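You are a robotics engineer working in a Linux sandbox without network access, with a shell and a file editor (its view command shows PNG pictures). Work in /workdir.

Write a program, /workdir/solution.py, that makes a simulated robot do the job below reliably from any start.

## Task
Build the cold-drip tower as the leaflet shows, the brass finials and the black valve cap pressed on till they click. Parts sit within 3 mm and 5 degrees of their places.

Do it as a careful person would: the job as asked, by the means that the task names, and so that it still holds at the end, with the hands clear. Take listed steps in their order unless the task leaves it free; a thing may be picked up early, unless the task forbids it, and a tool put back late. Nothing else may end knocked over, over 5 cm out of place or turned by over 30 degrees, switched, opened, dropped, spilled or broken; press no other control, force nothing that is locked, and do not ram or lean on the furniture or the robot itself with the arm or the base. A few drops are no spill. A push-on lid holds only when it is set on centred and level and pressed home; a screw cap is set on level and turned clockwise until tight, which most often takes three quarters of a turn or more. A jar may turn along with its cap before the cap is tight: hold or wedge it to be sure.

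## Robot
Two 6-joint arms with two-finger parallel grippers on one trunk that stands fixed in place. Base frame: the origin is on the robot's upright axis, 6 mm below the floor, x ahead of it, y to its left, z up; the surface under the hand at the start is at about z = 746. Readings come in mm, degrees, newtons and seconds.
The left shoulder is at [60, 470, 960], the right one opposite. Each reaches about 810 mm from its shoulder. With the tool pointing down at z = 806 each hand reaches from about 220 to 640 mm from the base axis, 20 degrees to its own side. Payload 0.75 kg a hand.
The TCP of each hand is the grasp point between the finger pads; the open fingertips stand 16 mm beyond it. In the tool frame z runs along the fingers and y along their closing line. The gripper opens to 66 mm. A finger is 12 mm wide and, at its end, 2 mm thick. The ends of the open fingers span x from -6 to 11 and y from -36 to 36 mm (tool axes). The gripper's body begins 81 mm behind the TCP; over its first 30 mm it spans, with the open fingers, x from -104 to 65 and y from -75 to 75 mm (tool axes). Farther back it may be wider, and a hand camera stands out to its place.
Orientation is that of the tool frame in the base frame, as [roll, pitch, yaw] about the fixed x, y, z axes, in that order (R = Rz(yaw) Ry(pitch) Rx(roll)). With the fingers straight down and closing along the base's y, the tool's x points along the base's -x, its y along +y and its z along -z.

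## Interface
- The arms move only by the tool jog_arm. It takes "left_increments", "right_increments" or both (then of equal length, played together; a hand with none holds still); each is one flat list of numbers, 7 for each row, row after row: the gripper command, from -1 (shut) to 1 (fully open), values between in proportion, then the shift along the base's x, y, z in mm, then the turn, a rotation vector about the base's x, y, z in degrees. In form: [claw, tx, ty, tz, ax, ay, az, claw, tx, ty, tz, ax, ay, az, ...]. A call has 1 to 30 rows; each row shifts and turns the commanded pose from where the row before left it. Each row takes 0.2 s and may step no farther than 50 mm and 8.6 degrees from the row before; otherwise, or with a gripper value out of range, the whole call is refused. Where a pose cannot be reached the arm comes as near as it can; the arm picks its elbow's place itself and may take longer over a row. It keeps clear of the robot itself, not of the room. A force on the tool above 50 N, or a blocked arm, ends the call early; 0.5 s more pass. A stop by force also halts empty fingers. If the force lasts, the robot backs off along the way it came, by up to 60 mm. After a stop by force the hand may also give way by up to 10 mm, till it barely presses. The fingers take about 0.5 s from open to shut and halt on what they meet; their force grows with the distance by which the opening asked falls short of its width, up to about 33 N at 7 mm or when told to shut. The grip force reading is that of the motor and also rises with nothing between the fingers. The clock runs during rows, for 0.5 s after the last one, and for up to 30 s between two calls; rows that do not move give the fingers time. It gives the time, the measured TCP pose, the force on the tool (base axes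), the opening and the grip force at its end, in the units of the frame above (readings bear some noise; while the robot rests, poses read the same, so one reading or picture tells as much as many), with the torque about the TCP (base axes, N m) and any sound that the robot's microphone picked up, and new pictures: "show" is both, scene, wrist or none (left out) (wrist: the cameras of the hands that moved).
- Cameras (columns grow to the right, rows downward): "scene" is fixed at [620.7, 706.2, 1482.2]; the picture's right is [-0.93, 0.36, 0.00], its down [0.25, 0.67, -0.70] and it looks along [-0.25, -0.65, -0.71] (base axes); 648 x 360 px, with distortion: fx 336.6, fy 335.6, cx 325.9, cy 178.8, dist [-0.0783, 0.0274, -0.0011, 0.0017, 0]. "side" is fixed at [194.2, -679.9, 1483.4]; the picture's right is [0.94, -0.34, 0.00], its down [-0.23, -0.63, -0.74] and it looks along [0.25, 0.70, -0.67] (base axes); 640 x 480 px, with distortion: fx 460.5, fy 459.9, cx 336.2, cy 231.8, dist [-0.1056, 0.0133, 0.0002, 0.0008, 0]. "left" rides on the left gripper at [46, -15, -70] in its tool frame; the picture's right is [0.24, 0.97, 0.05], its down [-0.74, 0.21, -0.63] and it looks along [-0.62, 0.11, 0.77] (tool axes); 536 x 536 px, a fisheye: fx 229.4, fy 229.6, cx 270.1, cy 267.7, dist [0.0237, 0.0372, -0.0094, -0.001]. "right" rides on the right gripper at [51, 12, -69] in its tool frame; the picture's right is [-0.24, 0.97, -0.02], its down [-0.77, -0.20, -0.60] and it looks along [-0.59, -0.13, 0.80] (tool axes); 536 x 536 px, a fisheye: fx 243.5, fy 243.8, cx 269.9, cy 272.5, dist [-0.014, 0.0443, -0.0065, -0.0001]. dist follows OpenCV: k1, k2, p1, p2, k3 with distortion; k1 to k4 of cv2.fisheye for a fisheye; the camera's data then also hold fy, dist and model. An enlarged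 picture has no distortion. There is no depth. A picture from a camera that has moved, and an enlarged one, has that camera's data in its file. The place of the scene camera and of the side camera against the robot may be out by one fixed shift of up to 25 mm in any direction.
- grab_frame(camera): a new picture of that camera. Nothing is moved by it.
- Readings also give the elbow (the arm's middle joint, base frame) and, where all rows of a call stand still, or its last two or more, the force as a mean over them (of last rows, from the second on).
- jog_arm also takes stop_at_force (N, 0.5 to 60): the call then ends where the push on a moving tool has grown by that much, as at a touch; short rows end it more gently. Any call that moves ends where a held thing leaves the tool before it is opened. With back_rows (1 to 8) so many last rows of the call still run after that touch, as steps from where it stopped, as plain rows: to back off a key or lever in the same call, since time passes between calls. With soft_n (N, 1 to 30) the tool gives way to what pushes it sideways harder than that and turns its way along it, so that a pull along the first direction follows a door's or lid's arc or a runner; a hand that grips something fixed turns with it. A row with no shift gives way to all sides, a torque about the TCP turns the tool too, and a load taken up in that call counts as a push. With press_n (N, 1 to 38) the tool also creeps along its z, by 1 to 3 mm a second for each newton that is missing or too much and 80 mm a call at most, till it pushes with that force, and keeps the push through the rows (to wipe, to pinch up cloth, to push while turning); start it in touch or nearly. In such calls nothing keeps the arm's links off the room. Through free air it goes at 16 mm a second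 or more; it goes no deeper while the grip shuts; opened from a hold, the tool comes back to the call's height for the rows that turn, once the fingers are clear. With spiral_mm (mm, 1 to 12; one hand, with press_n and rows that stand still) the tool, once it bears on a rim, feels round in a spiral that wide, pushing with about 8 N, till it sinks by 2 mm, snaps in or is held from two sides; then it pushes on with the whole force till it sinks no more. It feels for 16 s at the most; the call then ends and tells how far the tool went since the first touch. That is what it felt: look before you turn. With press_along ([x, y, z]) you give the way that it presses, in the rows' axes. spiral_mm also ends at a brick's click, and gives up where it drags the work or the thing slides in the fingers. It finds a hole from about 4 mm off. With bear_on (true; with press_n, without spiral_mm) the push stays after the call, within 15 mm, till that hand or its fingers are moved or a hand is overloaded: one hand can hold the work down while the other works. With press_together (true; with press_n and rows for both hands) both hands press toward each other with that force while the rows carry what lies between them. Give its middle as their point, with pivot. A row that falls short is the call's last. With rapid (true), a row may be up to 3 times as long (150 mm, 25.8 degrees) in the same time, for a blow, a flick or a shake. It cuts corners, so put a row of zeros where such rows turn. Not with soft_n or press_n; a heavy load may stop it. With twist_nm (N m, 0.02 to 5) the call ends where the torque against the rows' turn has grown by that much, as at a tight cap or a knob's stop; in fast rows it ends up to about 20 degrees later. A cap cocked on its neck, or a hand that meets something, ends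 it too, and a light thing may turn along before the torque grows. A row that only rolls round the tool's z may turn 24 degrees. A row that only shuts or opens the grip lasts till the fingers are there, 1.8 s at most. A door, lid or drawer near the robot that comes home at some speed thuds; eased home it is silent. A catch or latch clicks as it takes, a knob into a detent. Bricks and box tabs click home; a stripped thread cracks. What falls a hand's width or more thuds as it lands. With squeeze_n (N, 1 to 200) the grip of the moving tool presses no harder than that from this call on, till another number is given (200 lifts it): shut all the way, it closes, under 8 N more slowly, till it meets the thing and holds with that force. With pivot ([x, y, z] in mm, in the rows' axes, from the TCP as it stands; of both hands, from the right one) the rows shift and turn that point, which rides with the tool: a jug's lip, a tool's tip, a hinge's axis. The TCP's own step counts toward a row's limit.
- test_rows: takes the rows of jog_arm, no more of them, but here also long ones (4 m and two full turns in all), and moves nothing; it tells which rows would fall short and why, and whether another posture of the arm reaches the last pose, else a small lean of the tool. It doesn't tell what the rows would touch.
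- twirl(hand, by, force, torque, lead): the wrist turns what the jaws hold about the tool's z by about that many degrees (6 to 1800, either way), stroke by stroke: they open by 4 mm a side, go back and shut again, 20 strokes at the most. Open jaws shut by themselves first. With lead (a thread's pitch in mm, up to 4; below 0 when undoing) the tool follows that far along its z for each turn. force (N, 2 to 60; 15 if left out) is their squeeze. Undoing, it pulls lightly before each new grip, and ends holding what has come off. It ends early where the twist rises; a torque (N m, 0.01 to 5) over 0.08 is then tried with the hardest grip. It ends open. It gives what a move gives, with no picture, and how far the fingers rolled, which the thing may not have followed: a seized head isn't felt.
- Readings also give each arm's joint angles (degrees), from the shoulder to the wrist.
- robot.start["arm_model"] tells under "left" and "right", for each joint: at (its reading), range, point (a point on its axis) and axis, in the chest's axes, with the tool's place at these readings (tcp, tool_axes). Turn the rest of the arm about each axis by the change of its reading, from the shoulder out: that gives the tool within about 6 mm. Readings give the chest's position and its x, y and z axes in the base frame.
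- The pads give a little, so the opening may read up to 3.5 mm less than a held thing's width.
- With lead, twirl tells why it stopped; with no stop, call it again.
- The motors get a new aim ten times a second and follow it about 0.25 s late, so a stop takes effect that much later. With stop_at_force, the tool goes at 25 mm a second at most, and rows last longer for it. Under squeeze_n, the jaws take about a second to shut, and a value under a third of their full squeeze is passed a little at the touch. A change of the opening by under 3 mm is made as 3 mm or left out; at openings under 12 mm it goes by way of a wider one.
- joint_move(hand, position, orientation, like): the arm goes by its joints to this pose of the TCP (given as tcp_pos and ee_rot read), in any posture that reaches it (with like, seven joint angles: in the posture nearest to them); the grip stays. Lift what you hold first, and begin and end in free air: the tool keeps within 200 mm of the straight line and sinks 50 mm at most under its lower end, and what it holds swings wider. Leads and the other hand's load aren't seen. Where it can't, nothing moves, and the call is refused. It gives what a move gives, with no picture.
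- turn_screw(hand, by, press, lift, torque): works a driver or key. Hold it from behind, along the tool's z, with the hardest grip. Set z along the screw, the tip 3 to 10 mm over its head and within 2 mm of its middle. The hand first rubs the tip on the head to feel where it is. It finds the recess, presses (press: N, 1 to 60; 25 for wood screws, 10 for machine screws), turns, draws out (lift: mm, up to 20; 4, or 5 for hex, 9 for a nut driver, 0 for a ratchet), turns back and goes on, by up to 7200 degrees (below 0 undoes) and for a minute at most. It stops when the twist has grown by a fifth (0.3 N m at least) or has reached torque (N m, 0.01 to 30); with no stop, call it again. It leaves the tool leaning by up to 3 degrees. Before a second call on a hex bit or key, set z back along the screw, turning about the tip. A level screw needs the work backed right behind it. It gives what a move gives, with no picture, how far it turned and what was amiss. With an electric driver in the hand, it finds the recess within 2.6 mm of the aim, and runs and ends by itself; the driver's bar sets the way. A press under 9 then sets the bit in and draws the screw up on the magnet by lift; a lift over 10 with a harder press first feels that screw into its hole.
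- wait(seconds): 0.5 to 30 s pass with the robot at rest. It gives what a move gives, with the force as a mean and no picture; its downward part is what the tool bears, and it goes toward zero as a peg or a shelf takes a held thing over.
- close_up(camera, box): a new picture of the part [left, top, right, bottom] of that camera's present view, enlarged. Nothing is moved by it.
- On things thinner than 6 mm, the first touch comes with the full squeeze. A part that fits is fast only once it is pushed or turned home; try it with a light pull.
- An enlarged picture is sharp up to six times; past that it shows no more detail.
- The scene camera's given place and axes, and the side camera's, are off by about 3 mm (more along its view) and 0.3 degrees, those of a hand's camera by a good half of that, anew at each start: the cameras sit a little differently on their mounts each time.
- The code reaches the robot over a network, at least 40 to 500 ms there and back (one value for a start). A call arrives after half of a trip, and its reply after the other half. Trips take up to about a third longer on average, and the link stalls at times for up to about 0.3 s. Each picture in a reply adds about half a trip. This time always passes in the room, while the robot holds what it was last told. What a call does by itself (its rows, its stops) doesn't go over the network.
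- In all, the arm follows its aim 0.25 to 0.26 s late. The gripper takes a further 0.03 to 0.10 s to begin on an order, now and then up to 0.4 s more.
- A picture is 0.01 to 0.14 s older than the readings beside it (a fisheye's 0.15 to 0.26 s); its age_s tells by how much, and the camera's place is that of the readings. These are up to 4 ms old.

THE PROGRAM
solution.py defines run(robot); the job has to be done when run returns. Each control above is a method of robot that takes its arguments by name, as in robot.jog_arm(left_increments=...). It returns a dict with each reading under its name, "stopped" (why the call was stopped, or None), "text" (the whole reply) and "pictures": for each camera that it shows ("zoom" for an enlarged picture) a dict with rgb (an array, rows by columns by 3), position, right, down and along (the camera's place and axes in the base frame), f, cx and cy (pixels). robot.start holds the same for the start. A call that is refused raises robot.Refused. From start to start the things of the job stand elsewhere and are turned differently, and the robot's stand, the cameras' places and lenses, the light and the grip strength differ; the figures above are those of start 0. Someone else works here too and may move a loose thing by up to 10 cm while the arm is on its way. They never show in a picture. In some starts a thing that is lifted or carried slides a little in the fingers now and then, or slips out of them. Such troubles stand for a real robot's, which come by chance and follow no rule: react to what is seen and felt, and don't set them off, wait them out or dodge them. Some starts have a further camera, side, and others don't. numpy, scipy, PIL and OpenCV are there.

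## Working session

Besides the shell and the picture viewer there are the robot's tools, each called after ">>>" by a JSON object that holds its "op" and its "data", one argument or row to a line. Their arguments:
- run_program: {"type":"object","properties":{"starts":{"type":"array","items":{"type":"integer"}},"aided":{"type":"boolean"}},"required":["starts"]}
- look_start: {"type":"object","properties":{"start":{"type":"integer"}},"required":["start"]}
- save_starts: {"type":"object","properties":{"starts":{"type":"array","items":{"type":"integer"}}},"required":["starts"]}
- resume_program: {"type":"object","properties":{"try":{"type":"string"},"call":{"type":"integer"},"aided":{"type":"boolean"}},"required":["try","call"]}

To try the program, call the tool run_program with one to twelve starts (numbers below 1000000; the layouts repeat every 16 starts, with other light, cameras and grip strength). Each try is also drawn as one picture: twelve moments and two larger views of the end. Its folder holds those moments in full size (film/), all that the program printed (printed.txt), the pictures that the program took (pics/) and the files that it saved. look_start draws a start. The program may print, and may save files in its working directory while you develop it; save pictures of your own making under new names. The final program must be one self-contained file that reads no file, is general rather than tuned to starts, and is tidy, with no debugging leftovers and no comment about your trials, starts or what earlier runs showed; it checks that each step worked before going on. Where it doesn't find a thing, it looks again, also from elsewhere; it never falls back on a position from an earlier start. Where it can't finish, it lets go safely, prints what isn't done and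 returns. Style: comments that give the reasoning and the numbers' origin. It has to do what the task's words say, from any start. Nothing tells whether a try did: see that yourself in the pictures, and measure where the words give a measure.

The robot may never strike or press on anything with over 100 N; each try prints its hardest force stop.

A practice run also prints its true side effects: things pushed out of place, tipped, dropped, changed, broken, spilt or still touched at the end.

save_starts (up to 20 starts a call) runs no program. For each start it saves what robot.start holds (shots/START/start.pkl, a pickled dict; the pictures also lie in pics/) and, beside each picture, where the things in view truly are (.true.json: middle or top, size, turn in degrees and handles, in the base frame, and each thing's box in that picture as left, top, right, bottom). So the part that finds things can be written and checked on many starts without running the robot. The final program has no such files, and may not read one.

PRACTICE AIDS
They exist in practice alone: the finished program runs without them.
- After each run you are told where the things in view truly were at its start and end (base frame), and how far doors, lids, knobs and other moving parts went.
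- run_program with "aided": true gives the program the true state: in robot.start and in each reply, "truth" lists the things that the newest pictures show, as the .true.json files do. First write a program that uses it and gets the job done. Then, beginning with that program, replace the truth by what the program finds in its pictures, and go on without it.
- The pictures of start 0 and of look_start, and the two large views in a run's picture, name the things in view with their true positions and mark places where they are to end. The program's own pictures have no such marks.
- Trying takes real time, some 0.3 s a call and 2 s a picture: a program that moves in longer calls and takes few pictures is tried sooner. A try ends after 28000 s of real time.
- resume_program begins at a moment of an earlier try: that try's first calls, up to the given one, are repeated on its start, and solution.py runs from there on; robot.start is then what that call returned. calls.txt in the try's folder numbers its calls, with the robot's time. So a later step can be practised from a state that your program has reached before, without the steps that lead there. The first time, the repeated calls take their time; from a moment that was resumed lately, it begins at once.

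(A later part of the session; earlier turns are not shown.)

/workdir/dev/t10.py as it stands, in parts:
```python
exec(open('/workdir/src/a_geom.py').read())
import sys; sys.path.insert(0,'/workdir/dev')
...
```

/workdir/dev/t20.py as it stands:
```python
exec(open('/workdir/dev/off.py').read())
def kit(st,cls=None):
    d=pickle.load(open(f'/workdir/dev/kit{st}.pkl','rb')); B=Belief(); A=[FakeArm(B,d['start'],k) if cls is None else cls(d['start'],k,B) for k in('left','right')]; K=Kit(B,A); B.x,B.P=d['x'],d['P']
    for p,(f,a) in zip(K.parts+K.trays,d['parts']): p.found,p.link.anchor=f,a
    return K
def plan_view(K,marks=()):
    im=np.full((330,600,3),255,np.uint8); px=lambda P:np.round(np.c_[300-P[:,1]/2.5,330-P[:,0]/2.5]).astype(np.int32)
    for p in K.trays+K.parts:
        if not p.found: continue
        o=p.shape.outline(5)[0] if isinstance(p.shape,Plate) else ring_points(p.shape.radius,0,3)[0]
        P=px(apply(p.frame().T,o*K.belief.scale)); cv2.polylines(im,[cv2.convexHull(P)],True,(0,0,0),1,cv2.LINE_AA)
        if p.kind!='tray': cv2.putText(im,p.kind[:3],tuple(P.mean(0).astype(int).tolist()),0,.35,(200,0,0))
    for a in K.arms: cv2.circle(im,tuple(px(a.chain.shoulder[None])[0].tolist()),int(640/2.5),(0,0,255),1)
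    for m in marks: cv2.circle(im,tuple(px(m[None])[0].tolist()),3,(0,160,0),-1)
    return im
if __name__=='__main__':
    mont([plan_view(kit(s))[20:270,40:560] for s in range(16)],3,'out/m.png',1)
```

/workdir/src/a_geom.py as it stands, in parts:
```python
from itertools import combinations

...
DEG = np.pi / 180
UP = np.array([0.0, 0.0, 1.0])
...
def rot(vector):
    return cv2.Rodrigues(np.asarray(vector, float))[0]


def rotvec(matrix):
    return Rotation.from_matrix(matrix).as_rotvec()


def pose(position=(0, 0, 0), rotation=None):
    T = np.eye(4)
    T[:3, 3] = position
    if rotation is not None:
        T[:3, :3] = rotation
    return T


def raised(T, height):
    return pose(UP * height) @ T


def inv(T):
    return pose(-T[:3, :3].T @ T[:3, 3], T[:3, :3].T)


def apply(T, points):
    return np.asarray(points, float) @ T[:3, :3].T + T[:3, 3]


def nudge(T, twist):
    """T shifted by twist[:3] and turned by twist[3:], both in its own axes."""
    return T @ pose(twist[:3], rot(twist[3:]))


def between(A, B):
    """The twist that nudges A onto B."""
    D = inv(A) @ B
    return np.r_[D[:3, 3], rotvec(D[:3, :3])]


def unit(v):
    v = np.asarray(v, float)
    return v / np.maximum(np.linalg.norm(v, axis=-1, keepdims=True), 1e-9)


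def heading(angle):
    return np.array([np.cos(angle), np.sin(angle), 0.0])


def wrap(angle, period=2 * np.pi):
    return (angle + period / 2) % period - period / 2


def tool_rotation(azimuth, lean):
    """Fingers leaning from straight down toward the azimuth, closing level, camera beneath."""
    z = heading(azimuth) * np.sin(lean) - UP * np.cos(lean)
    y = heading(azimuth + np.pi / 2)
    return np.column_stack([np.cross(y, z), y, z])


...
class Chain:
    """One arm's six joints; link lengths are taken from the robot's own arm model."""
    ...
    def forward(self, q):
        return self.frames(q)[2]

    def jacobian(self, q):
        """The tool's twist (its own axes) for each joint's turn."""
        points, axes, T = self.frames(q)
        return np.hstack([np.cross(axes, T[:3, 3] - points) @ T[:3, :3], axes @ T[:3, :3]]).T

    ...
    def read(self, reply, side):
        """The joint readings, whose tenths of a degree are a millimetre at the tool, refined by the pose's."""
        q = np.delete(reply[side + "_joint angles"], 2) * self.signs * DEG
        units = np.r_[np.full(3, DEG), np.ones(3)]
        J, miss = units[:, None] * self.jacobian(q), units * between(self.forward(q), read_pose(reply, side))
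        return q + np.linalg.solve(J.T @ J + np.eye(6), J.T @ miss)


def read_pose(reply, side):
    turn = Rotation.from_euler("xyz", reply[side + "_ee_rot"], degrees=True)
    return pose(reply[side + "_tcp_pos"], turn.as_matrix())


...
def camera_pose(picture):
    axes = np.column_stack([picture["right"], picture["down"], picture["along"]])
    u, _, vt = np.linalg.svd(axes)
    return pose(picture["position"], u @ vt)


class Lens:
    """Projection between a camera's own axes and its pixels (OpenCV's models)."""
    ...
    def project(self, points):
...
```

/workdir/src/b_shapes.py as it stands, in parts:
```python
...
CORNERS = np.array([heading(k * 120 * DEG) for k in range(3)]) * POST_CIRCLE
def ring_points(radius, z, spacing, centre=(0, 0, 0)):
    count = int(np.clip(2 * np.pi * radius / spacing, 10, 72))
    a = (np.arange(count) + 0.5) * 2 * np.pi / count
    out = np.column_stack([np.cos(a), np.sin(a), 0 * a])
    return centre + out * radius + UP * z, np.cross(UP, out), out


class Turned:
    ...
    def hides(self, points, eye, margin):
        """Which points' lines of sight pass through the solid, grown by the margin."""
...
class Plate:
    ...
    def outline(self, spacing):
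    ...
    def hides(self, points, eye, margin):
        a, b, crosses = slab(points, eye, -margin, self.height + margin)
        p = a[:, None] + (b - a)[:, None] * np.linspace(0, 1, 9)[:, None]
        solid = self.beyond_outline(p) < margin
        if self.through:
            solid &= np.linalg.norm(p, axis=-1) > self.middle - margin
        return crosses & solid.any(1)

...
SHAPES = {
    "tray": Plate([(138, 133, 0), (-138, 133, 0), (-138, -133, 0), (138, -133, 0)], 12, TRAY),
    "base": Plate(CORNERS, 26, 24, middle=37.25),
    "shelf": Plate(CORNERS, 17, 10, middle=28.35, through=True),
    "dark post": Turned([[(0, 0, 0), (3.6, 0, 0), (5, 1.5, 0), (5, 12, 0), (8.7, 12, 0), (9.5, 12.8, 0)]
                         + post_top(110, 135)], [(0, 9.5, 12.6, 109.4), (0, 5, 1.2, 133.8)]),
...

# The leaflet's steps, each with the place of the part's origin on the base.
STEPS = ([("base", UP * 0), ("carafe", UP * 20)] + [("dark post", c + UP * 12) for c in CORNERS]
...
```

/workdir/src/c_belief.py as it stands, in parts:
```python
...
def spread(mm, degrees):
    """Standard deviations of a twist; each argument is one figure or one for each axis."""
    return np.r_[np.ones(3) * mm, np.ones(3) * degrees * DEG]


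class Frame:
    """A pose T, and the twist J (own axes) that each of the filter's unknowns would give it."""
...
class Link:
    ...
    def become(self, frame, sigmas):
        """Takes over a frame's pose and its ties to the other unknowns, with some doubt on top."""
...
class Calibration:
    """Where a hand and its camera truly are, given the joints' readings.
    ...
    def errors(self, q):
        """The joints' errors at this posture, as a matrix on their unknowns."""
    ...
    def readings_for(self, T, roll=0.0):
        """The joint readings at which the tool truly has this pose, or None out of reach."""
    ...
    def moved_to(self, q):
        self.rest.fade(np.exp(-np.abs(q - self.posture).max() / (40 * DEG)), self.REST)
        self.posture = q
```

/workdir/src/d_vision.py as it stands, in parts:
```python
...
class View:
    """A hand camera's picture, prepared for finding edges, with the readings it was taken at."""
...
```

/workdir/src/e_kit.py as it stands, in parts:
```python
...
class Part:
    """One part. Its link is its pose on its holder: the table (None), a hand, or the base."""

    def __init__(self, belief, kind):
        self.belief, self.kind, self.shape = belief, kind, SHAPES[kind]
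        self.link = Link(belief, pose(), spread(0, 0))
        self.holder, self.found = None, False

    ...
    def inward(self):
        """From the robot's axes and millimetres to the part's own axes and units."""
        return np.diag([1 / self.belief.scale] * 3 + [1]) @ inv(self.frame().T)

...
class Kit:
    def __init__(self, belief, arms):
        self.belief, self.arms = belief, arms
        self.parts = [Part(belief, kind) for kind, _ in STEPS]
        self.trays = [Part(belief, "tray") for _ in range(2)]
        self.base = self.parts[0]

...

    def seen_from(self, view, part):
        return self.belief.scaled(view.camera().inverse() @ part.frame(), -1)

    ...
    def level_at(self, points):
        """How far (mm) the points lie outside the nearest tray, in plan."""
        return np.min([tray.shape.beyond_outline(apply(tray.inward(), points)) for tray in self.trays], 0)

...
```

```bash
cd /workdir && cat > src/f_arm.py <<'EOF'
# ---------------------------------------------------------------- moving an arm

class Trouble(Exception):
    """A step did not go as planned."""


class Arm:
    """Drives one arm so that its readings, not its commands, come to the wanted values."""
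    GIVE = np.array([0.7, 0.24, 0.15, 0.6, 0.6, 0.6]) * DEG     # each joint's yield per N m, measured by pressing
    DEAD = np.array([0.04, 0.02, 0.04, 0.1, 0.05, 0.1]) * DEG   # a smaller turn than this is not worth asking for

    def __init__(self, robot, side, belief):
        self.robot, self.side = robot, side
        self.chain = Chain(robot.start, side)
        self.outward = np.sign(self.chain.shoulder[1])
        self.mount = inv(read_pose(robot.start, side)) @ camera_pose(robot.start["pictures"][side])
        self.calibration = Calibration(belief, self.chain, self.mount)
        self.note(robot.start)
        self.aim, self.claw, self.held = self.q, 1.0, None
        self.ways = np.ones(6, int)                     # the direction in which each joint last turned
        self.bias, self.doubt = np.zeros((2, 6)), np.ones((2, 6))

    def note(self, reply):
        self.q, self.read = self.chain.read(reply, self.side), read_pose(reply, self.side)
        self.opening, self.force = reply[self.side + "_grip_width"], np.array(reply[self.side + "_ft_force"])
        self.text = reply["text"]
        self.calibration.moved_to(self.q)

    def frame(self):
        return self.calibration.tool(self.q, self.read)

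    def bearing(self, point):
        return np.arctan2(*(point - self.chain.shoulder)[1::-1])

    def lag(self, q):
        """Reading less command at rest: droop under the arm's weight, and friction against the last turn."""
        weight = self.calibration.errors(q)[1, 6]
        droop = np.array([0, 0.28 + 0.13 * weight, 0.4, 0, 0.25, 0])
        friction = np.array([0.12, 0.3 + 0.08 * abs(weight), 0.43, 0.29, 0.3, 0.22])
        return (droop - friction * self.ways) * DEG + np.where(self.ways > 0, *self.bias)

    def swing(self, q):
        """Goes to a posture by the joints; this also makes the robot's commanded pose known."""
        self.ways = np.where(q > self.q, 1, -1)
        self.bias[:], self.doubt[:] = 0, (0.3 * DEG) ** 2
        aim = q - self.lag(q)
        T = self.chain.forward(aim)
        try:
            reply = self.robot.joint_move(
                hand=self.side, position=T[:3, 3].tolist(), like=np.insert(aim * self.chain.signs / DEG, 2, 0).tolist(),
                orientation=Rotation.from_matrix(T[:3, :3]).as_euler("xyz", degrees=True).tolist())
        except self.robot.Refused as refusal:
            raise Trouble(str(refusal))
        self.aim = aim
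        self.note(reply)
        REC.note("swing", (self.side, q, aim, self.q)) #DEV
        if reply["stopped"]:
            raise Trouble(reply["stopped"])

    def send(self, aims):
        """Commands these joint angles, one to a row, and lets the arm come to rest."""
        poses = [self.chain.forward(aim) for aim in [self.aim, *aims, aims[-1], aims[-1]]]
        rows = [np.r_[self.claw, (B - A)[:3, 3], rotvec(B[:3, :3] @ A[:3, :3].T) / DEG] for A, B in zip(poses, poses[1:])]
        self.aim = aims[-1]
        for first in range(0, len(rows), 30):
            reply = self.robot.jog_arm(**{self.side + "_increments": np.ravel(rows[first:first + 30]).tolist()})
            self.note(reply)
            if reply["stopped"]:
                self.swing(self.q)
                raise Trouble(reply["stopped"])

    def line(self, T, pace=6.0, push=None):
        """Moves the true tool straight to T, pace mm to a row.

        With a push (newtons downward, at the start and at the end) it bears on the work. In free air,
        what it misses by is learnt for the next move.
        """
        start, before = self.frame().T, self.q
        twist = between(start, T)
        count = int(max(np.linalg.norm(twist[:3]) / pace, np.linalg.norm(twist[3:]) / (3 * DEG),
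                        np.ptp(push or 0) / 2)) + 2
        aims, q, wanted = [self.aim], self.q, self.q
        for t in np.arange(1, count + 1) / count:
            q = self.calibration.readings_for(nudge(start, twist * t), q[3])
            if q is None:
                raise Trouble("out of reach")
            going = np.abs(q - wanted) > self.DEAD
            self.ways = np.where(going, np.sign(q - wanted), self.ways)
            going |= (wanted != before) & ((q - wanted) * self.ways > 0)
            wanted = np.where(going, q, wanted)
            aim = wanted - self.lag(wanted)
            if push:
                down = -self.chain.forward(q)[2, :3] * np.interp(t, (0, 1), push)
                aims.append(aim + self.GIVE * (down @ self.chain.jacobian(q)[:3]) / 1000)
            else:
                aims.append(np.where(going, aim, aims[-1]))
        self.send(aims[1:])
        REC.note("line", (self.side, before, wanted, aims[0], self.aim, self.q, self.ways, pace, push, self.force)) #DEV
        if not push:
            self.doubt += (0.02 * np.abs(wanted - before).max()) ** 2
            gain = self.doubt / (self.doubt + (0.05 * DEG) ** 2) * [self.ways > 0, self.ways < 0] * (wanted != before)
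            self.bias += gain * np.clip(self.q - wanted, -DEG, DEG)
            self.doubt += (0.02 * DEG) ** 2 - gain * self.doubt

    def grip(self, opening):
        self.claw = float(np.clip(opening / 33 - 1, -1, 1))
        self.send([self.aim] * 2)

    def view(self, points=None):
        """A new picture from this hand; given points, enlarged so that they fill it."""
        if points is None:
            picture = self.robot.grab_frame(camera=self.side)["pictures"][self.side]
        else:
            lens = Lens(self.robot.start["pictures"][self.side])
            seen = apply(inv(self.frame().T @ self.calibration.mount.T), points)
            flat = np.clip(seen[:, :2] / np.maximum(seen[:, 2:], 1), -1.8, 1.8)
            middle, half = (flat.max(0) + flat.min(0)) / 2, max(np.ptp(flat, axis=0).max() / 2, 0.17)
            corners = lens.project(np.c_[middle + half * np.array([(-1, -1), (-1, 1), (1, -1), (1, 1)]), np.ones(4)])
            low, high = np.sort(corners, 0)[1:3]        # the enlargement spans the box's straightened corners
            box = np.r_[np.clip(low, 0, lens.size - 20), np.clip(np.maximum(high, low + 20), 20, lens.size)]
            picture = self.robot.close_up(camera=self.side, box=box.astype(int).tolist())["pictures"]["zoom"]
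        self.read = camera_pose(picture) @ inv(self.mount)
        return View(picture, self)


EOF
cat > src/g_plan.py <<'EOF'
# ---------------------------------------------------------------- choosing grips, ways and viewpoints

PAD = np.array([4.0, 0.0, 9.0])         # the middle of the fingertips' pads, in tool axes
WEB = heading(60 * DEG) * 39.2          # a shelf is taken halfway between its large hole and its edge
LIFT = 25.0                             # a part is lifted straight by this much more than frees it

# Where a part is taken: its width there, and the heights that may be used.
GRIPS = {
    "carafe": (46, (71,)), "dark post": (19, (70, 85, 98)), "shelf": (21.65, (0,)), "cylinder": (55, (55,)),
    "sieve": (13, (51,)), "dish": (58, (12,)), "pale post": (19, (55, 70, 82)), "finial": (21, (0,)),
    "tank": (54, (79,)), "stem": (10, (94,)), "lid": (58, (12.5,)), "cap": (23.6, (0,)),
}


def skin(x, y, z, spacing):
    """Points on the faces of a box."""
    axes = [np.linspace(*span, int((span[1] - span[0]) / spacing) + 2) for span in (x, y, z)]
    points = np.stack(np.meshgrid(*axes), -1).reshape(-1, 3)
    return points[((points == points.min(0)) | (points == points.max(0))).any(1)]


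# The gripper's rail, the camera, the bracket opposite it and the wrist (tool axes).
BODY = np.vstack([skin((-20, 24), (-75, 75), (-105, -71), 14), skin((30, 68), (-32, 32), (-100, -66), 12),
                  skin((-113, -38), (-22, 22), (-140, -92), 25), skin((-30, 30), (-30, 30), (-230, -105), 30)])


def finger_points(opening):
    z = np.r_[16, 12, 8, 2, -5, np.arange(-14, -75, -10)]
    upper, lower = np.maximum(0.353 * z - 6.7, -25), np.where(z < -42, 31, 12.3 - 0.204 * z)
    inner, outer = 1.97 - 0.123 * z, np.minimum(7.9 - 0.385 * z, 25)
    return np.vstack([np.c_[x, side * (opening / 2 + y), z] for x in (upper, (upper + lower) / 2, lower)
                      for y in (inner, outer) for side in (1, -1)])


def hull_points(part):
    if isinstance(part.shape, Plate):
        return np.vstack([part.shape.outline(12)[0], ring_points(35, 0, 12)[0]]) * part.belief.scale
    return np.vstack([ring_points(radius, z, 15)[0] for radius, bottom, top in part.shape.hull
                      for z in np.linspace(bottom, top, int((top - bottom) / 25) + 2)]) * part.belief.scale


def turned(T, angle):
    return T @ pose(rotation=rot(UP * angle))


class Planner:
    def __init__(self, kit):
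        self.kit, self.belief = kit, kit.belief

    def other(self, arm):
        return next(other for other in self.kit.arms if other is not arm)

    def room(self, arm, skip=None, hands=True):
        """A function that tells how far points stay from the table, the parts and the other hand."""
        solids = [(part.shape, part.inward()) for part in self.kit.parts + self.kit.trays
                  if part.found and part is not skip and part is not arm.held]
        other = self.other(arm)
        tree = cKDTree(apply(other.frame().T, np.vstack([BODY, finger_points(other.opening)])))

        def clearance(points):
            least = min(points[:, 2].min() - self.belief.table, 50)
            for shape, X in solids:
                near = apply(X, points)
                near = near[(np.hypot(near[:, 0], near[:, 1]) < shape.radius + 50) & (near[:, 2] < shape.height + 50)]
                if len(near):
                    least = min(least, shape.distance(near).min())
            return min(least, tree.query(points, distance_upper_bound=70)[0].min() - 15) if hands else least

        return clearance

    def strain(self, arm, T, lift):
        """How badly the arm is placed for moving straight between T and so much above it."""
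        cost, roll = 0.0, 0.0
        for step, height in enumerate(np.linspace(0, lift, 4 if lift else 1)):
            q = arm.calibration.readings_for(raised(T, height), roll)
            if q is None or (np.abs(q - arm.chain.limits.mean(1)) > np.ptp(arm.chain.limits, axis=1) / 2 - 5 * DEG).any():
                return np.inf
            both = np.array([q, q + self.belief.x[arm.calibration.joints][:6]])
            elbow, wrist = (both[:, 2].min() - arm.chain.crook) / DEG, np.abs(both[:, 4]).min() / DEG
            if elbow < 14:
                return np.inf
            swivel = abs(q[3] - roll) / DEG if step else 0
            # A straight elbow or wrist magnifies every small correction.
            cost = max(cost, (max(45 - elbow, 0) / 15) ** 2 + (max(20 - wrist, 0) / 10) ** 2 + (swivel / 20) ** 2)
            roll = q[3]
        return cost

    def opening_for(self, part):
        return min(GRIPS[part.kind][0] * self.belief.scale + 16, 66)

    def lift_for(self, part):
        """How far the hand has to rise to be over the part, or to have it out of its rack."""
        return LIFT + max(part.shape.height - min(GRIPS[part.kind][1]), 15)

    def grasps(self, part):
        """Poses of the tool in the part's axes."""
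        for lean in np.arange(5, 76, 5) * DEG:
            for azimuth in (150 * DEG, -30 * DEG) if part.kind == "shelf" else (0,):
                R = tool_rotation(azimuth, lean)
                lowest = 1.8 - ((finger_points(0) - PAD) @ R[2]).min()          # the tips stay above the part's foot
                for height in GRIPS[part.kind][1]:
                    point = WEB * self.belief.scale * (part.kind == "shelf") + UP * max(height * self.belief.scale, lowest)
                    yield pose(point - R @ PAD, R), ((lean / DEG - 30) / 40) ** 2 + height / 100

    def best_turn(self, arm, part, T, grasp, opening, lift, clearance):
        """The best of the turns about its own axis that leave the part the same, as (cost, angle)."""
        now = T @ grasp
        straight = arm.bearing(now[:3, 3]) - np.arctan2(-now[0, 1], now[1, 1])
        angles = np.arange(3) * 120 * DEG if part.kind == "shelf" else straight + np.arange(-90, 91, 10) * DEG
        points, best = np.vstack([BODY, finger_points(opening)]), (np.inf, 0.0)
        for angle in sorted(angles, key=lambda angle: abs(wrap(angle - straight))):
            cost, tool = (wrap(angle - straight) / (60 * DEG)) ** 2, turned(T, angle) @ grasp
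            if cost < best[0]:
                cost += self.strain(arm, tool, lift)
            if cost < best[0]:
                placed = apply(tool, points)
                body, fingers = clearance(placed[:len(BODY)]), clearance(placed[len(BODY):])
                if body > 1.5 and fingers > 0.3:
                    best = min(best, (cost + (max(15 - body, 0) / 8) ** 2 + (max(5 - fingers, 0) / 3) ** 2, angle))
        return best

    def berth(self, arm, part, grasp, clearance):
        opening = min(GRIPS[part.kind][0] * self.belief.scale + 7, 66)
        return self.best_turn(arm, part, self.kit.target(part), grasp, opening, self.kit.headroom(part) + 15, clearance)

    def choose(self, part):
        """The arm and the grasp that suit both the part's place now and its place in the tower."""
        best, T = (np.inf,), part.frame().T
        for arm in self.kit.arms:
            clearance = self.room(arm, skip=part, hands=False)
            for grasp, cost in sorted(self.grasps(part), key=lambda entry: entry[1]):
                if cost < best[0] and part.shape.distance(apply(grasp, BODY) / self.belief.scale).min() > 5:
                    taking, angle = self.best_turn(arm, part, T, grasp, self.opening_for(part), self.lift_for(part), clearance)
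                    if cost + taking < best[0]:
                        placing, berth = self.berth(arm, part, grasp, clearance)
                        if cost + taking + placing < best[0]:
                            best = (cost + taking + placing, arm, turned(pose(), angle) @ grasp,
                                    turned(self.kit.target(part), berth) @ grasp)
        if best[0] == np.inf:
            raise Trouble("no hand can take it and put it in")
        self.cost = best[0] #DEV
        return best[1:]

    def aloft(self, arm, q, height):
        """A posture like q with the tool at least this high, drawn in toward the shoulder if need be."""
        T = arm.calibration.tool(q, arm.chain.forward(q)).T
        T[2, 3] = max(T[2, 3], height)
        for _ in range(30):
            lifted = arm.calibration.readings_for(T, q[3])
            if lifted is not None and lifted[2] - arm.chain.crook > min(20 * DEG, q[2] - arm.chain.crook - DEG):
                return lifted
            T[:3, 3] -= 10 * heading(q[0])
        return q

    def route(self, arm, goal):
        """Postures that lead to the goal with the hand and its load clear of everything."""
        clearance = self.room(arm)
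        points = [BODY[::2], finger_points(arm.opening)[::2]]
        points = np.vstack(points + ([apply(arm.held.link.T, hull_points(arm.held))] if arm.held else []))

        def tool(q):
            return arm.calibration.tool(q, arm.chain.forward(q)).T

        ends = [apply(tool(q), points) for q in (arm.q, goal)]
        rooms, low = [clearance(end) for end in ends], min(tool(q)[2, 3] for q in (arm.q, goal))
        options = []
        for height in low + np.arange(0, 400, 40):
            stops = [arm.q]
            for q in (self.aloft(arm, arm.q, height), self.aloft(arm, goal, height)):
                if min(np.abs(q - stops[-1]).max(), np.abs(q - goal).max()) > DEG:
                    stops.append(q)
            stops.append(goal)
            shortfall = 0.0
            for a, b in zip(stops, stops[1:]):
                for q in np.linspace(a, b, int(np.abs(b - a)[:3].max() / (2.5 * DEG)) + 4)[1:]:
                    placed = apply(tool(q), points)
                    # The soft arm strays up to 3 cm under way, less so near the ends.
                    wanted = min([35] + [room - 3 + 0.15 * np.linalg.norm(placed - end, axis=1).min()
                                         for room, end in zip(rooms, ends)])
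                    shortfall = max(shortfall, wanted - clearance(placed))
            options.append((shortfall, stops[1:]))
            if not shortfall:
                break
        shortfall, stops = min(options, key=lambda option: option[0])
        if shortfall: print("  route shortfall %.0f" % shortfall, np.round(rooms)) #DEV
        if shortfall > 15:
            raise Trouble("no free way")
        return stops

    def vantage(self, arm, point, distance, turn, lean):
        """The tool's pose from which the point shows past the fingers; angles in degrees."""
        R = tool_rotation(arm.bearing(point) + turn * DEG, lean * DEG)
        return pose(point - R @ (arm.mount[:3, 3] + distance * unit([-0.2, 0, 1])), R)

    def lookout(self, arm, points, worker, part):
        """Where the idle hand's camera best sees the points, from across the working hand's line of sight."""
        clearance, middle, best = self.room(arm, hands=False), points.mean(0), (np.inf, None)
        busy = cKDTree(np.vstack([apply(raised(worker, h), np.vstack([BODY, finger_points(40)])) for h in (0, 50, 100)]))
        solids = [(other.shape, other.inward()) for other in self.kit.parts if other.found and other is not part]
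        hand = np.vstack([BODY, finger_points(66)])
        for distance, turn, lean in product((200, 240, 290, 350), range(-45, 46, 15), (35, 45, 55, 65)):
            T = self.vantage(arm, middle, distance, turn, lean)
            cost = distance / 100 + 2 * (T[:3, 1] @ worker[:3, 1]) ** 2 + ((lean - 50) / 20) ** 2
            if cost < best[0]:
                cost += self.strain(arm, T, 0) / 10
            if cost < best[0] and min(clearance(apply(T, hand)), busy.query(apply(T, hand))[0].min() - 30) > 40:
                eye = apply(T, arm.mount[:3, 3])
                hidden = [shape.hides(apply(X, points + 12 * unit(eye - middle)), apply(X, eye), 2) for shape, X in solids]
                cost += 6 * np.any(hidden, 0).mean()
                if cost < best[0]:
                    best = cost, T
        return best[1]


EOF
python3 - <<'EOF'
p='/workdir/src/a_geom.py'; s=open(p).read()
s=s.replace("from itertools import combinations","from itertools import combinations, product"); open(p,'w').write(s)
p='/workdir/src/b_shapes.py'; s=open(p).read()
i=s.index("# The leaflet's steps")
s=s[:i]+'''# The leaflet's steps: the part, the place of its origin on the base, the earlier steps whose parts
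# guide it there, and how far above its place it meets them.
STEPS = ([("base", UP * 0, [], 0), ("carafe", UP * 20, [0], 4)]
         + [("dark post", c + UP * 12, [0], 12) for c in CORNERS]
         + [("shelf", UP * 122, [2, 3, 4], 25), ("cylinder", UP * 118, [5], 14), ("sieve", UP * 121, [6], 67),
            ("dish", UP * 182, [6], 6)]
         + [("pale post", c + UP * 132, [2 + k], 15) for k, c in enumerate(CORNERS)]
         + [("shelf", UP * 226, [9, 10, 11], 23)]
         + [("finial", c + UP * 236, [9 + k], 13) for k, c in enumerate(CORNERS)]
         + [("tank", UP * 225, [12], 11), ("stem", UP * 229, [16], 26), ("lid", UP * 303, [17], 38),
            ("cap", UP * 331, [17], 10)])


'''
open(p,'w').write(s)
p='/workdir/src/e_kit.py'; s=open(p).read()
s=s.replace('''    def __init__(self, belief, kind):
        self.belief, self.kind, self.shape = belief, kind, SHAPES[kind]
''','''    def __init__(self, belief, kind, place=None, guides=(), entry=0):
        self.belief, self.kind, self.shape = belief, kind, SHAPES[kind]
        self.place, self.guides, self.entry = place, guides, entry
''')
s=s.replace('''[Part(belief, kind) for kind, _ in STEPS]''','''[Part(belief, *step) for step in STEPS]''')
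s=s.replace('''    def seen_from(self''','''    def guides(self, part):
        return [self.parts[index] for index in part.guides]

    def target(self, part):
        """The part's pose in the tower, shifted as far as its guides stand off where it meets them."""
        mouth = part.place + UP * part.entry
        shifts = [apply(guide.link.T, mouth - guide.place) - mouth for guide in self.guides(part) if guide.holder]
        shift = np.mean(shifts, 0) * [1, 1, 0] if shifts else 0
        return self.base.frame().T @ pose((part.place + shift) * self.belief.scale)

    def headroom(self, part):
        """How far (mm) above its place the part is over everything that surrounds that place."""
        tops = [other.place[2] + other.shape.height for other in self.parts if other.holder is self.base
                and np.hypot(*(other.place - part.place)[:2]) < other.shape.radius + part.shape.radius]
        return max([top - part.place[2] for top in tops] + [part.entry]) * self.belief.scale

    def seen_from(self''')
open(p,'w').write(s)
EOF
cat > dev/t21.py <<'EOF'
exec(open('/workdir/dev/t20.py').read().split("if __name__")[0])
class R0:
    def __init__(s,start): s.start=start
for st in map(int,sys.argv[1:]):
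    K=kit(st,lambda start,k,B: Arm(R0(start),k,B)); P=Planner(K); B=K.belief; t0=time.time()
    b=K.base.link.T; goal=P.site(); K.base.link.become(Frame(pose(goal,b[:3,:3])),spread(1,0)); o=[]
    for p in K.parts[1:]:
        if p.found:
            try:
                arm,G,W=P.choose(p); T=p.frame().T@G
                o.append('%s %s%d:%.1f'%(p.kind[:3],arm.side[0],np.arccos(-G[2,2])/DEG+.5,P.cost))
            except Trouble as e: o.append(p.kind[:3]+' FAIL')
        p.holder=K.base; p.found=True; p.link.become(Frame(pose(p.place)),spread(0,0))
    print(st,'%.0fs'%(time.time()-t0),b[:2,3].round(),goal[:2].round(),[int(np.hypot(*(goal-a.chain.shoulder)[:2])) for a in K.arms],', '.join(o))
EOF
python3 - <<'EOF'
p='/workdir/src/g_plan.py'; s=open(p).read()
s=s.replace('''    def aloft(self''','''    def site(self):
        """Where to build: a place between the trays, on a free straight way, that both arms reach with ease."""
        kit, T = self.kit, self.kit.base.frame().T
        rim = apply(T, hull_points(kit.base))
        loose = [(part.shape, part.inward()) for part in kit.parts[1:] if part.found]

        def gap(shift):
            return min([kit.level_at(rim + shift).min()]
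                       + [shape.distance(apply(X, rim + shift + 20 * UP)).min() for shape, X in loose])

        # The table is known to reach as far forward as the trays' inner front corners do.
        a, b = (apply(tray.frame().T, np.array([-150, -side * 145, 0]) * self.belief.scale)
                for tray, side in zip(kit.trays, (1, -1)))
        back, least = unit(np.cross(UP, b - a)), min(gap(0) - 1, 8)
        shifts = np.array([(x, y, 0) for x in range(-240, 1, 10) for y in range(-120, 121, 10)])
        reaches = np.array([np.linalg.norm((T[:3, 3] + shifts - arm.chain.shoulder)[:, :2], axis=1) for arm in kit.arms])
        costs = (np.maximum(reaches - [[560], [590]], 0) ** 2).sum(0) / 50 + 0.1 * np.linalg.norm(shifts, axis=1)
        best = (np.inf, np.zeros(3))
        for cost, shift in sorted(zip(costs, shifts), key=lambda entry: entry[0]):
            if cost < best[0] and (((rim + shift - a) @ back).min() > 0 or not shift.any()):
                cost += max(30 - gap(shift), 0)
                if cost < best[0] and all(gap(shift * t) > least for t in np.linspace(1, 0.1, 10)):
                    best = cost, shift
        return T[:3, 3] + best[1]

    def aloft(self''')
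open(p,'w').write(s)
EOF
(python3 dev/t21.py 0 1 2 3 4 5 6 7 > out/a.txt 2>&1 & python3 dev/t21.py 8 9 10 11 12 13 14 15 >out/b.txt 2>&1; wait); cat out/a.txt out/b.txt
```

```text
0 5s [489.  70.] [389.  30.] [549, 598] car r30:0.7, dar l20:0.9, dar l20:0.9, dar l20:1.0, she l30:0.7, cyl r25:0.6, sie FAIL, dis r20:1.1, pal l20:0.6, pal l20:0.9, pal l25:0.9, she r30:0.2, fin l20:2.3, tan r35:0.8, ste l35:1.4, lid r40:1.0, cap r45:1.5
1 5s [427. -50.] [387. -20.] [588, 556] car r25:0.7, dar l25:1.0, dar l15:1.0, dar l20:1.0, she l30:0.5, cyl r20:0.6, sie FAIL, dis r10:0.6, pal l25:0.7, pal l25:0.6, pal l25:0.6, she r40:0.4, fin l35:2.4, fin l25:2.2, tan r20:0.9, ste l40:1.3, lid r30:1.3, cap r40:1.2
2 6s [502.  72.] [392.  72.] [517, 635] car r30:0.7, dar l30:1.0, dar l25:1.0, dar l25:1.0, she l15:0.4, cyl r30:0.6, sie FAIL, dis r30:0.5, pal l25:0.7, pal l25:0.8, pal l25:0.6, she r45:0.3, fin l20:2.5, fin l15:2.6, tan r45:1.1, ste l35:1.1, lid l30:0.3, cap r50:1.9
3 6s [358. -57.] [338. -27.] [569, 522] car r20:0.8, dar l25:1.0, dar l20:1.0, dar l25:1.1, she l20:0.7, cyl r20:0.6, sie FAIL, dis r10:0.4, pal l25:0.6, pal l25:0.6, pal l30:0.6, she r5:0.9, fin l30:2.5, fin l20:2.4, fin l45:2.6, tan r25:0.8, ste l40:1.3, lid r45:0.3, cap r40:1.2
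4 6s [576. -41.] [436.  -1.] [603, 600] car r30:0.7, dar l35:1.3, dar l25:1.7, dar l30:1.5, she l30:0.6, cyl r25:0.6, sie FAIL, dis r25:0.5, pal l35:0.9, pal l30:0.6, pal l30:0.6, she r45:0.6, fin l40:2.9, fin l30:2.5, fin l30:2.6, tan r35:1.0, ste l50:1.4, lid r45:0.6, cap r45:1.6
5 6s [453. -15.] [403. -25.] [601, 561] car r30:0.7, dar l25:0.9, dar l15:1.0, dar l30:1.3, she l20:0.3, cyl r25:0.6, sie FAIL, dis r20:0.4, pal l25:0.8, pal l25:0.6, pal l35:1.3, she r45:0.2, fin l35:2.5, fin l25:2.3, fin l45:2.8, tan r30:0.8, ste l50:1.4, lid r45:0.5, cap r45:1.3
6 6s [477. -58.] [407.   2.] [582, 585] car r25:0.7, dar l35:1.7, dar l30:1.3, dar l35:2.1, she l25:0.2, cyl r20:0.6, sie FAIL, dis r20:0.5, pal l35:0.8, pal l25:1.5, pal l30:0.6, she r40:0.8, fin l35:3.5, fin l25:2.5, tan r35:1.0, ste l50:1.4, lid r40:0.4, cap r40:1.3
7 5s [423. -66.] [373.  -6.] [569, 559] car r30:0.7, dar l20:0.8, dar l15:1.0, dar l20:0.9, she l40:0.4, cyl r25:0.6, sie FAIL, dis r10:0.8, pal l20:0.7, pal l25:0.9, pal l25:0.7, she r25:0.5, fin l45:2.4, fin l20:2.2, tan r30:0.8, ste l55:1.4, lid r45:1.0, cap r30:1.4
8 5s [469.  88.] [339.  78.] [480, 615] car r30:0.7, dar l25:1.0, dar l15:1.0, dar l20:0.9, she l40:0.6, cyl r25:0.6, sie FAIL, dis l25:0.7, pal l20:0.7, pal l20:0.6, pal l20:0.9, she r45:0.4, fin l45:2.4, tan r35:0.9, ste l25:1.0, lid r40:0.4, cap r45:1.4
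9 5s [552. 142.] [472.  62.] [579, 672] car r40:0.8, dar l20:0.9, dar l25:0.9, dar l25:1.0, she l45:0.7, cyl r40:0.7, sie FAIL, dis r40:0.8, pal l25:0.6, pal l25:0.6, pal l30:1.2, she r50:0.4, fin l25:2.4, fin l15:2.4, tan r50:1.2, ste l40:1.4, lid r55:0.6, cap r55:1.7
10 5s [499.  -8.] [449.  12.] [601, 619] car r30:0.7, dar l30:1.1, dar l25:1.1, dar l30:1.3, she l25:0.5, cyl r30:0.6, sie FAIL, dis r25:0.6, pal l30:0.6, pal l25:0.6, pal l35:0.7, she r35:0.2, fin l40:2.7, fin l20:2.5, fin l45:2.8, tan r40:0.9, ste l50:1.5, lid r50:0.5, cap r45:1.4
11 6s [577.  46.] [447.  26.] [589, 629] car r30:0.7, dar l30:1.0, dar l15:1.0, dar l25:1.0, she l45:0.8, cyl r30:0.6, sie FAIL, dis r30:0.6, pal l35:0.9, pal l30:0.6, pal l25:1.3, she r35:0.4, fin l45:2.6, fin l20:2.4, fin r35:2.5, tan r40:1.0, ste l45:1.3, lid r50:0.5, cap l45:1.5
12 7s [523. -77.] [413. -57.] [634, 543] car r30:0.7, dar l40:1.9, dar l25:1.0, dar l25:1.0, she l45:0.3, cyl r20:0.6, sie FAIL, dis r10:0.4, pal l50:1.6, pal l25:0.6, pal l35:0.8, she r40:0.6, fin l50:6.1, fin l25:2.3, fin l45:2.6, tan r25:0.8, ste l60:1.6, lid r25:0.3, cap r35:1.6
13 5s [428.   2.] [388.  12.] [563, 583] car r20:0.8, dar l20:0.9, dar l20:1.0, dar l25:0.9, she l25:0.4, cyl r20:0.6, sie FAIL, dis r15:0.4, pal l25:1.0, pal l25:0.6, pal l25:0.6, she r40:0.5, fin l25:2.1, fin l20:2.2, tan r25:0.9, ste l35:1.3, lid r40:0.9, cap r40:1.1
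14 6s [498.   9.] [398.  19.] [563, 594] car r30:0.7, dar l30:1.0, dar l30:1.0, dar l25:1.0, she l20:0.4, cyl r25:0.6, sie FAIL, dis l35:0.3, pal l30:1.0, pal l25:0.6, pal l25:1.0, she r35:0.8, fin l45:2.9, fin l15:2.5, fin FAIL, tan r35:0.9, ste l40:1.3, lid r40:0.3, cap r40:1.2
15 6s [468.  26.] [468.  26.] [603, 642] car r30:0.7, dar l35:1.2, dar l15:1.0, dar l15:1.0, she l45:0.4, cyl r30:0.6, sie FAIL, dis r30:0.9, pal l40:1.2, pal l20:0.6, pal l30:1.0, she r40:0.5, fin l45:2.6, fin l20:2.2, fin l20:2.4, tan r40:0.9, ste l45:1.5, lid r50:0.5, cap r45:1.5
```

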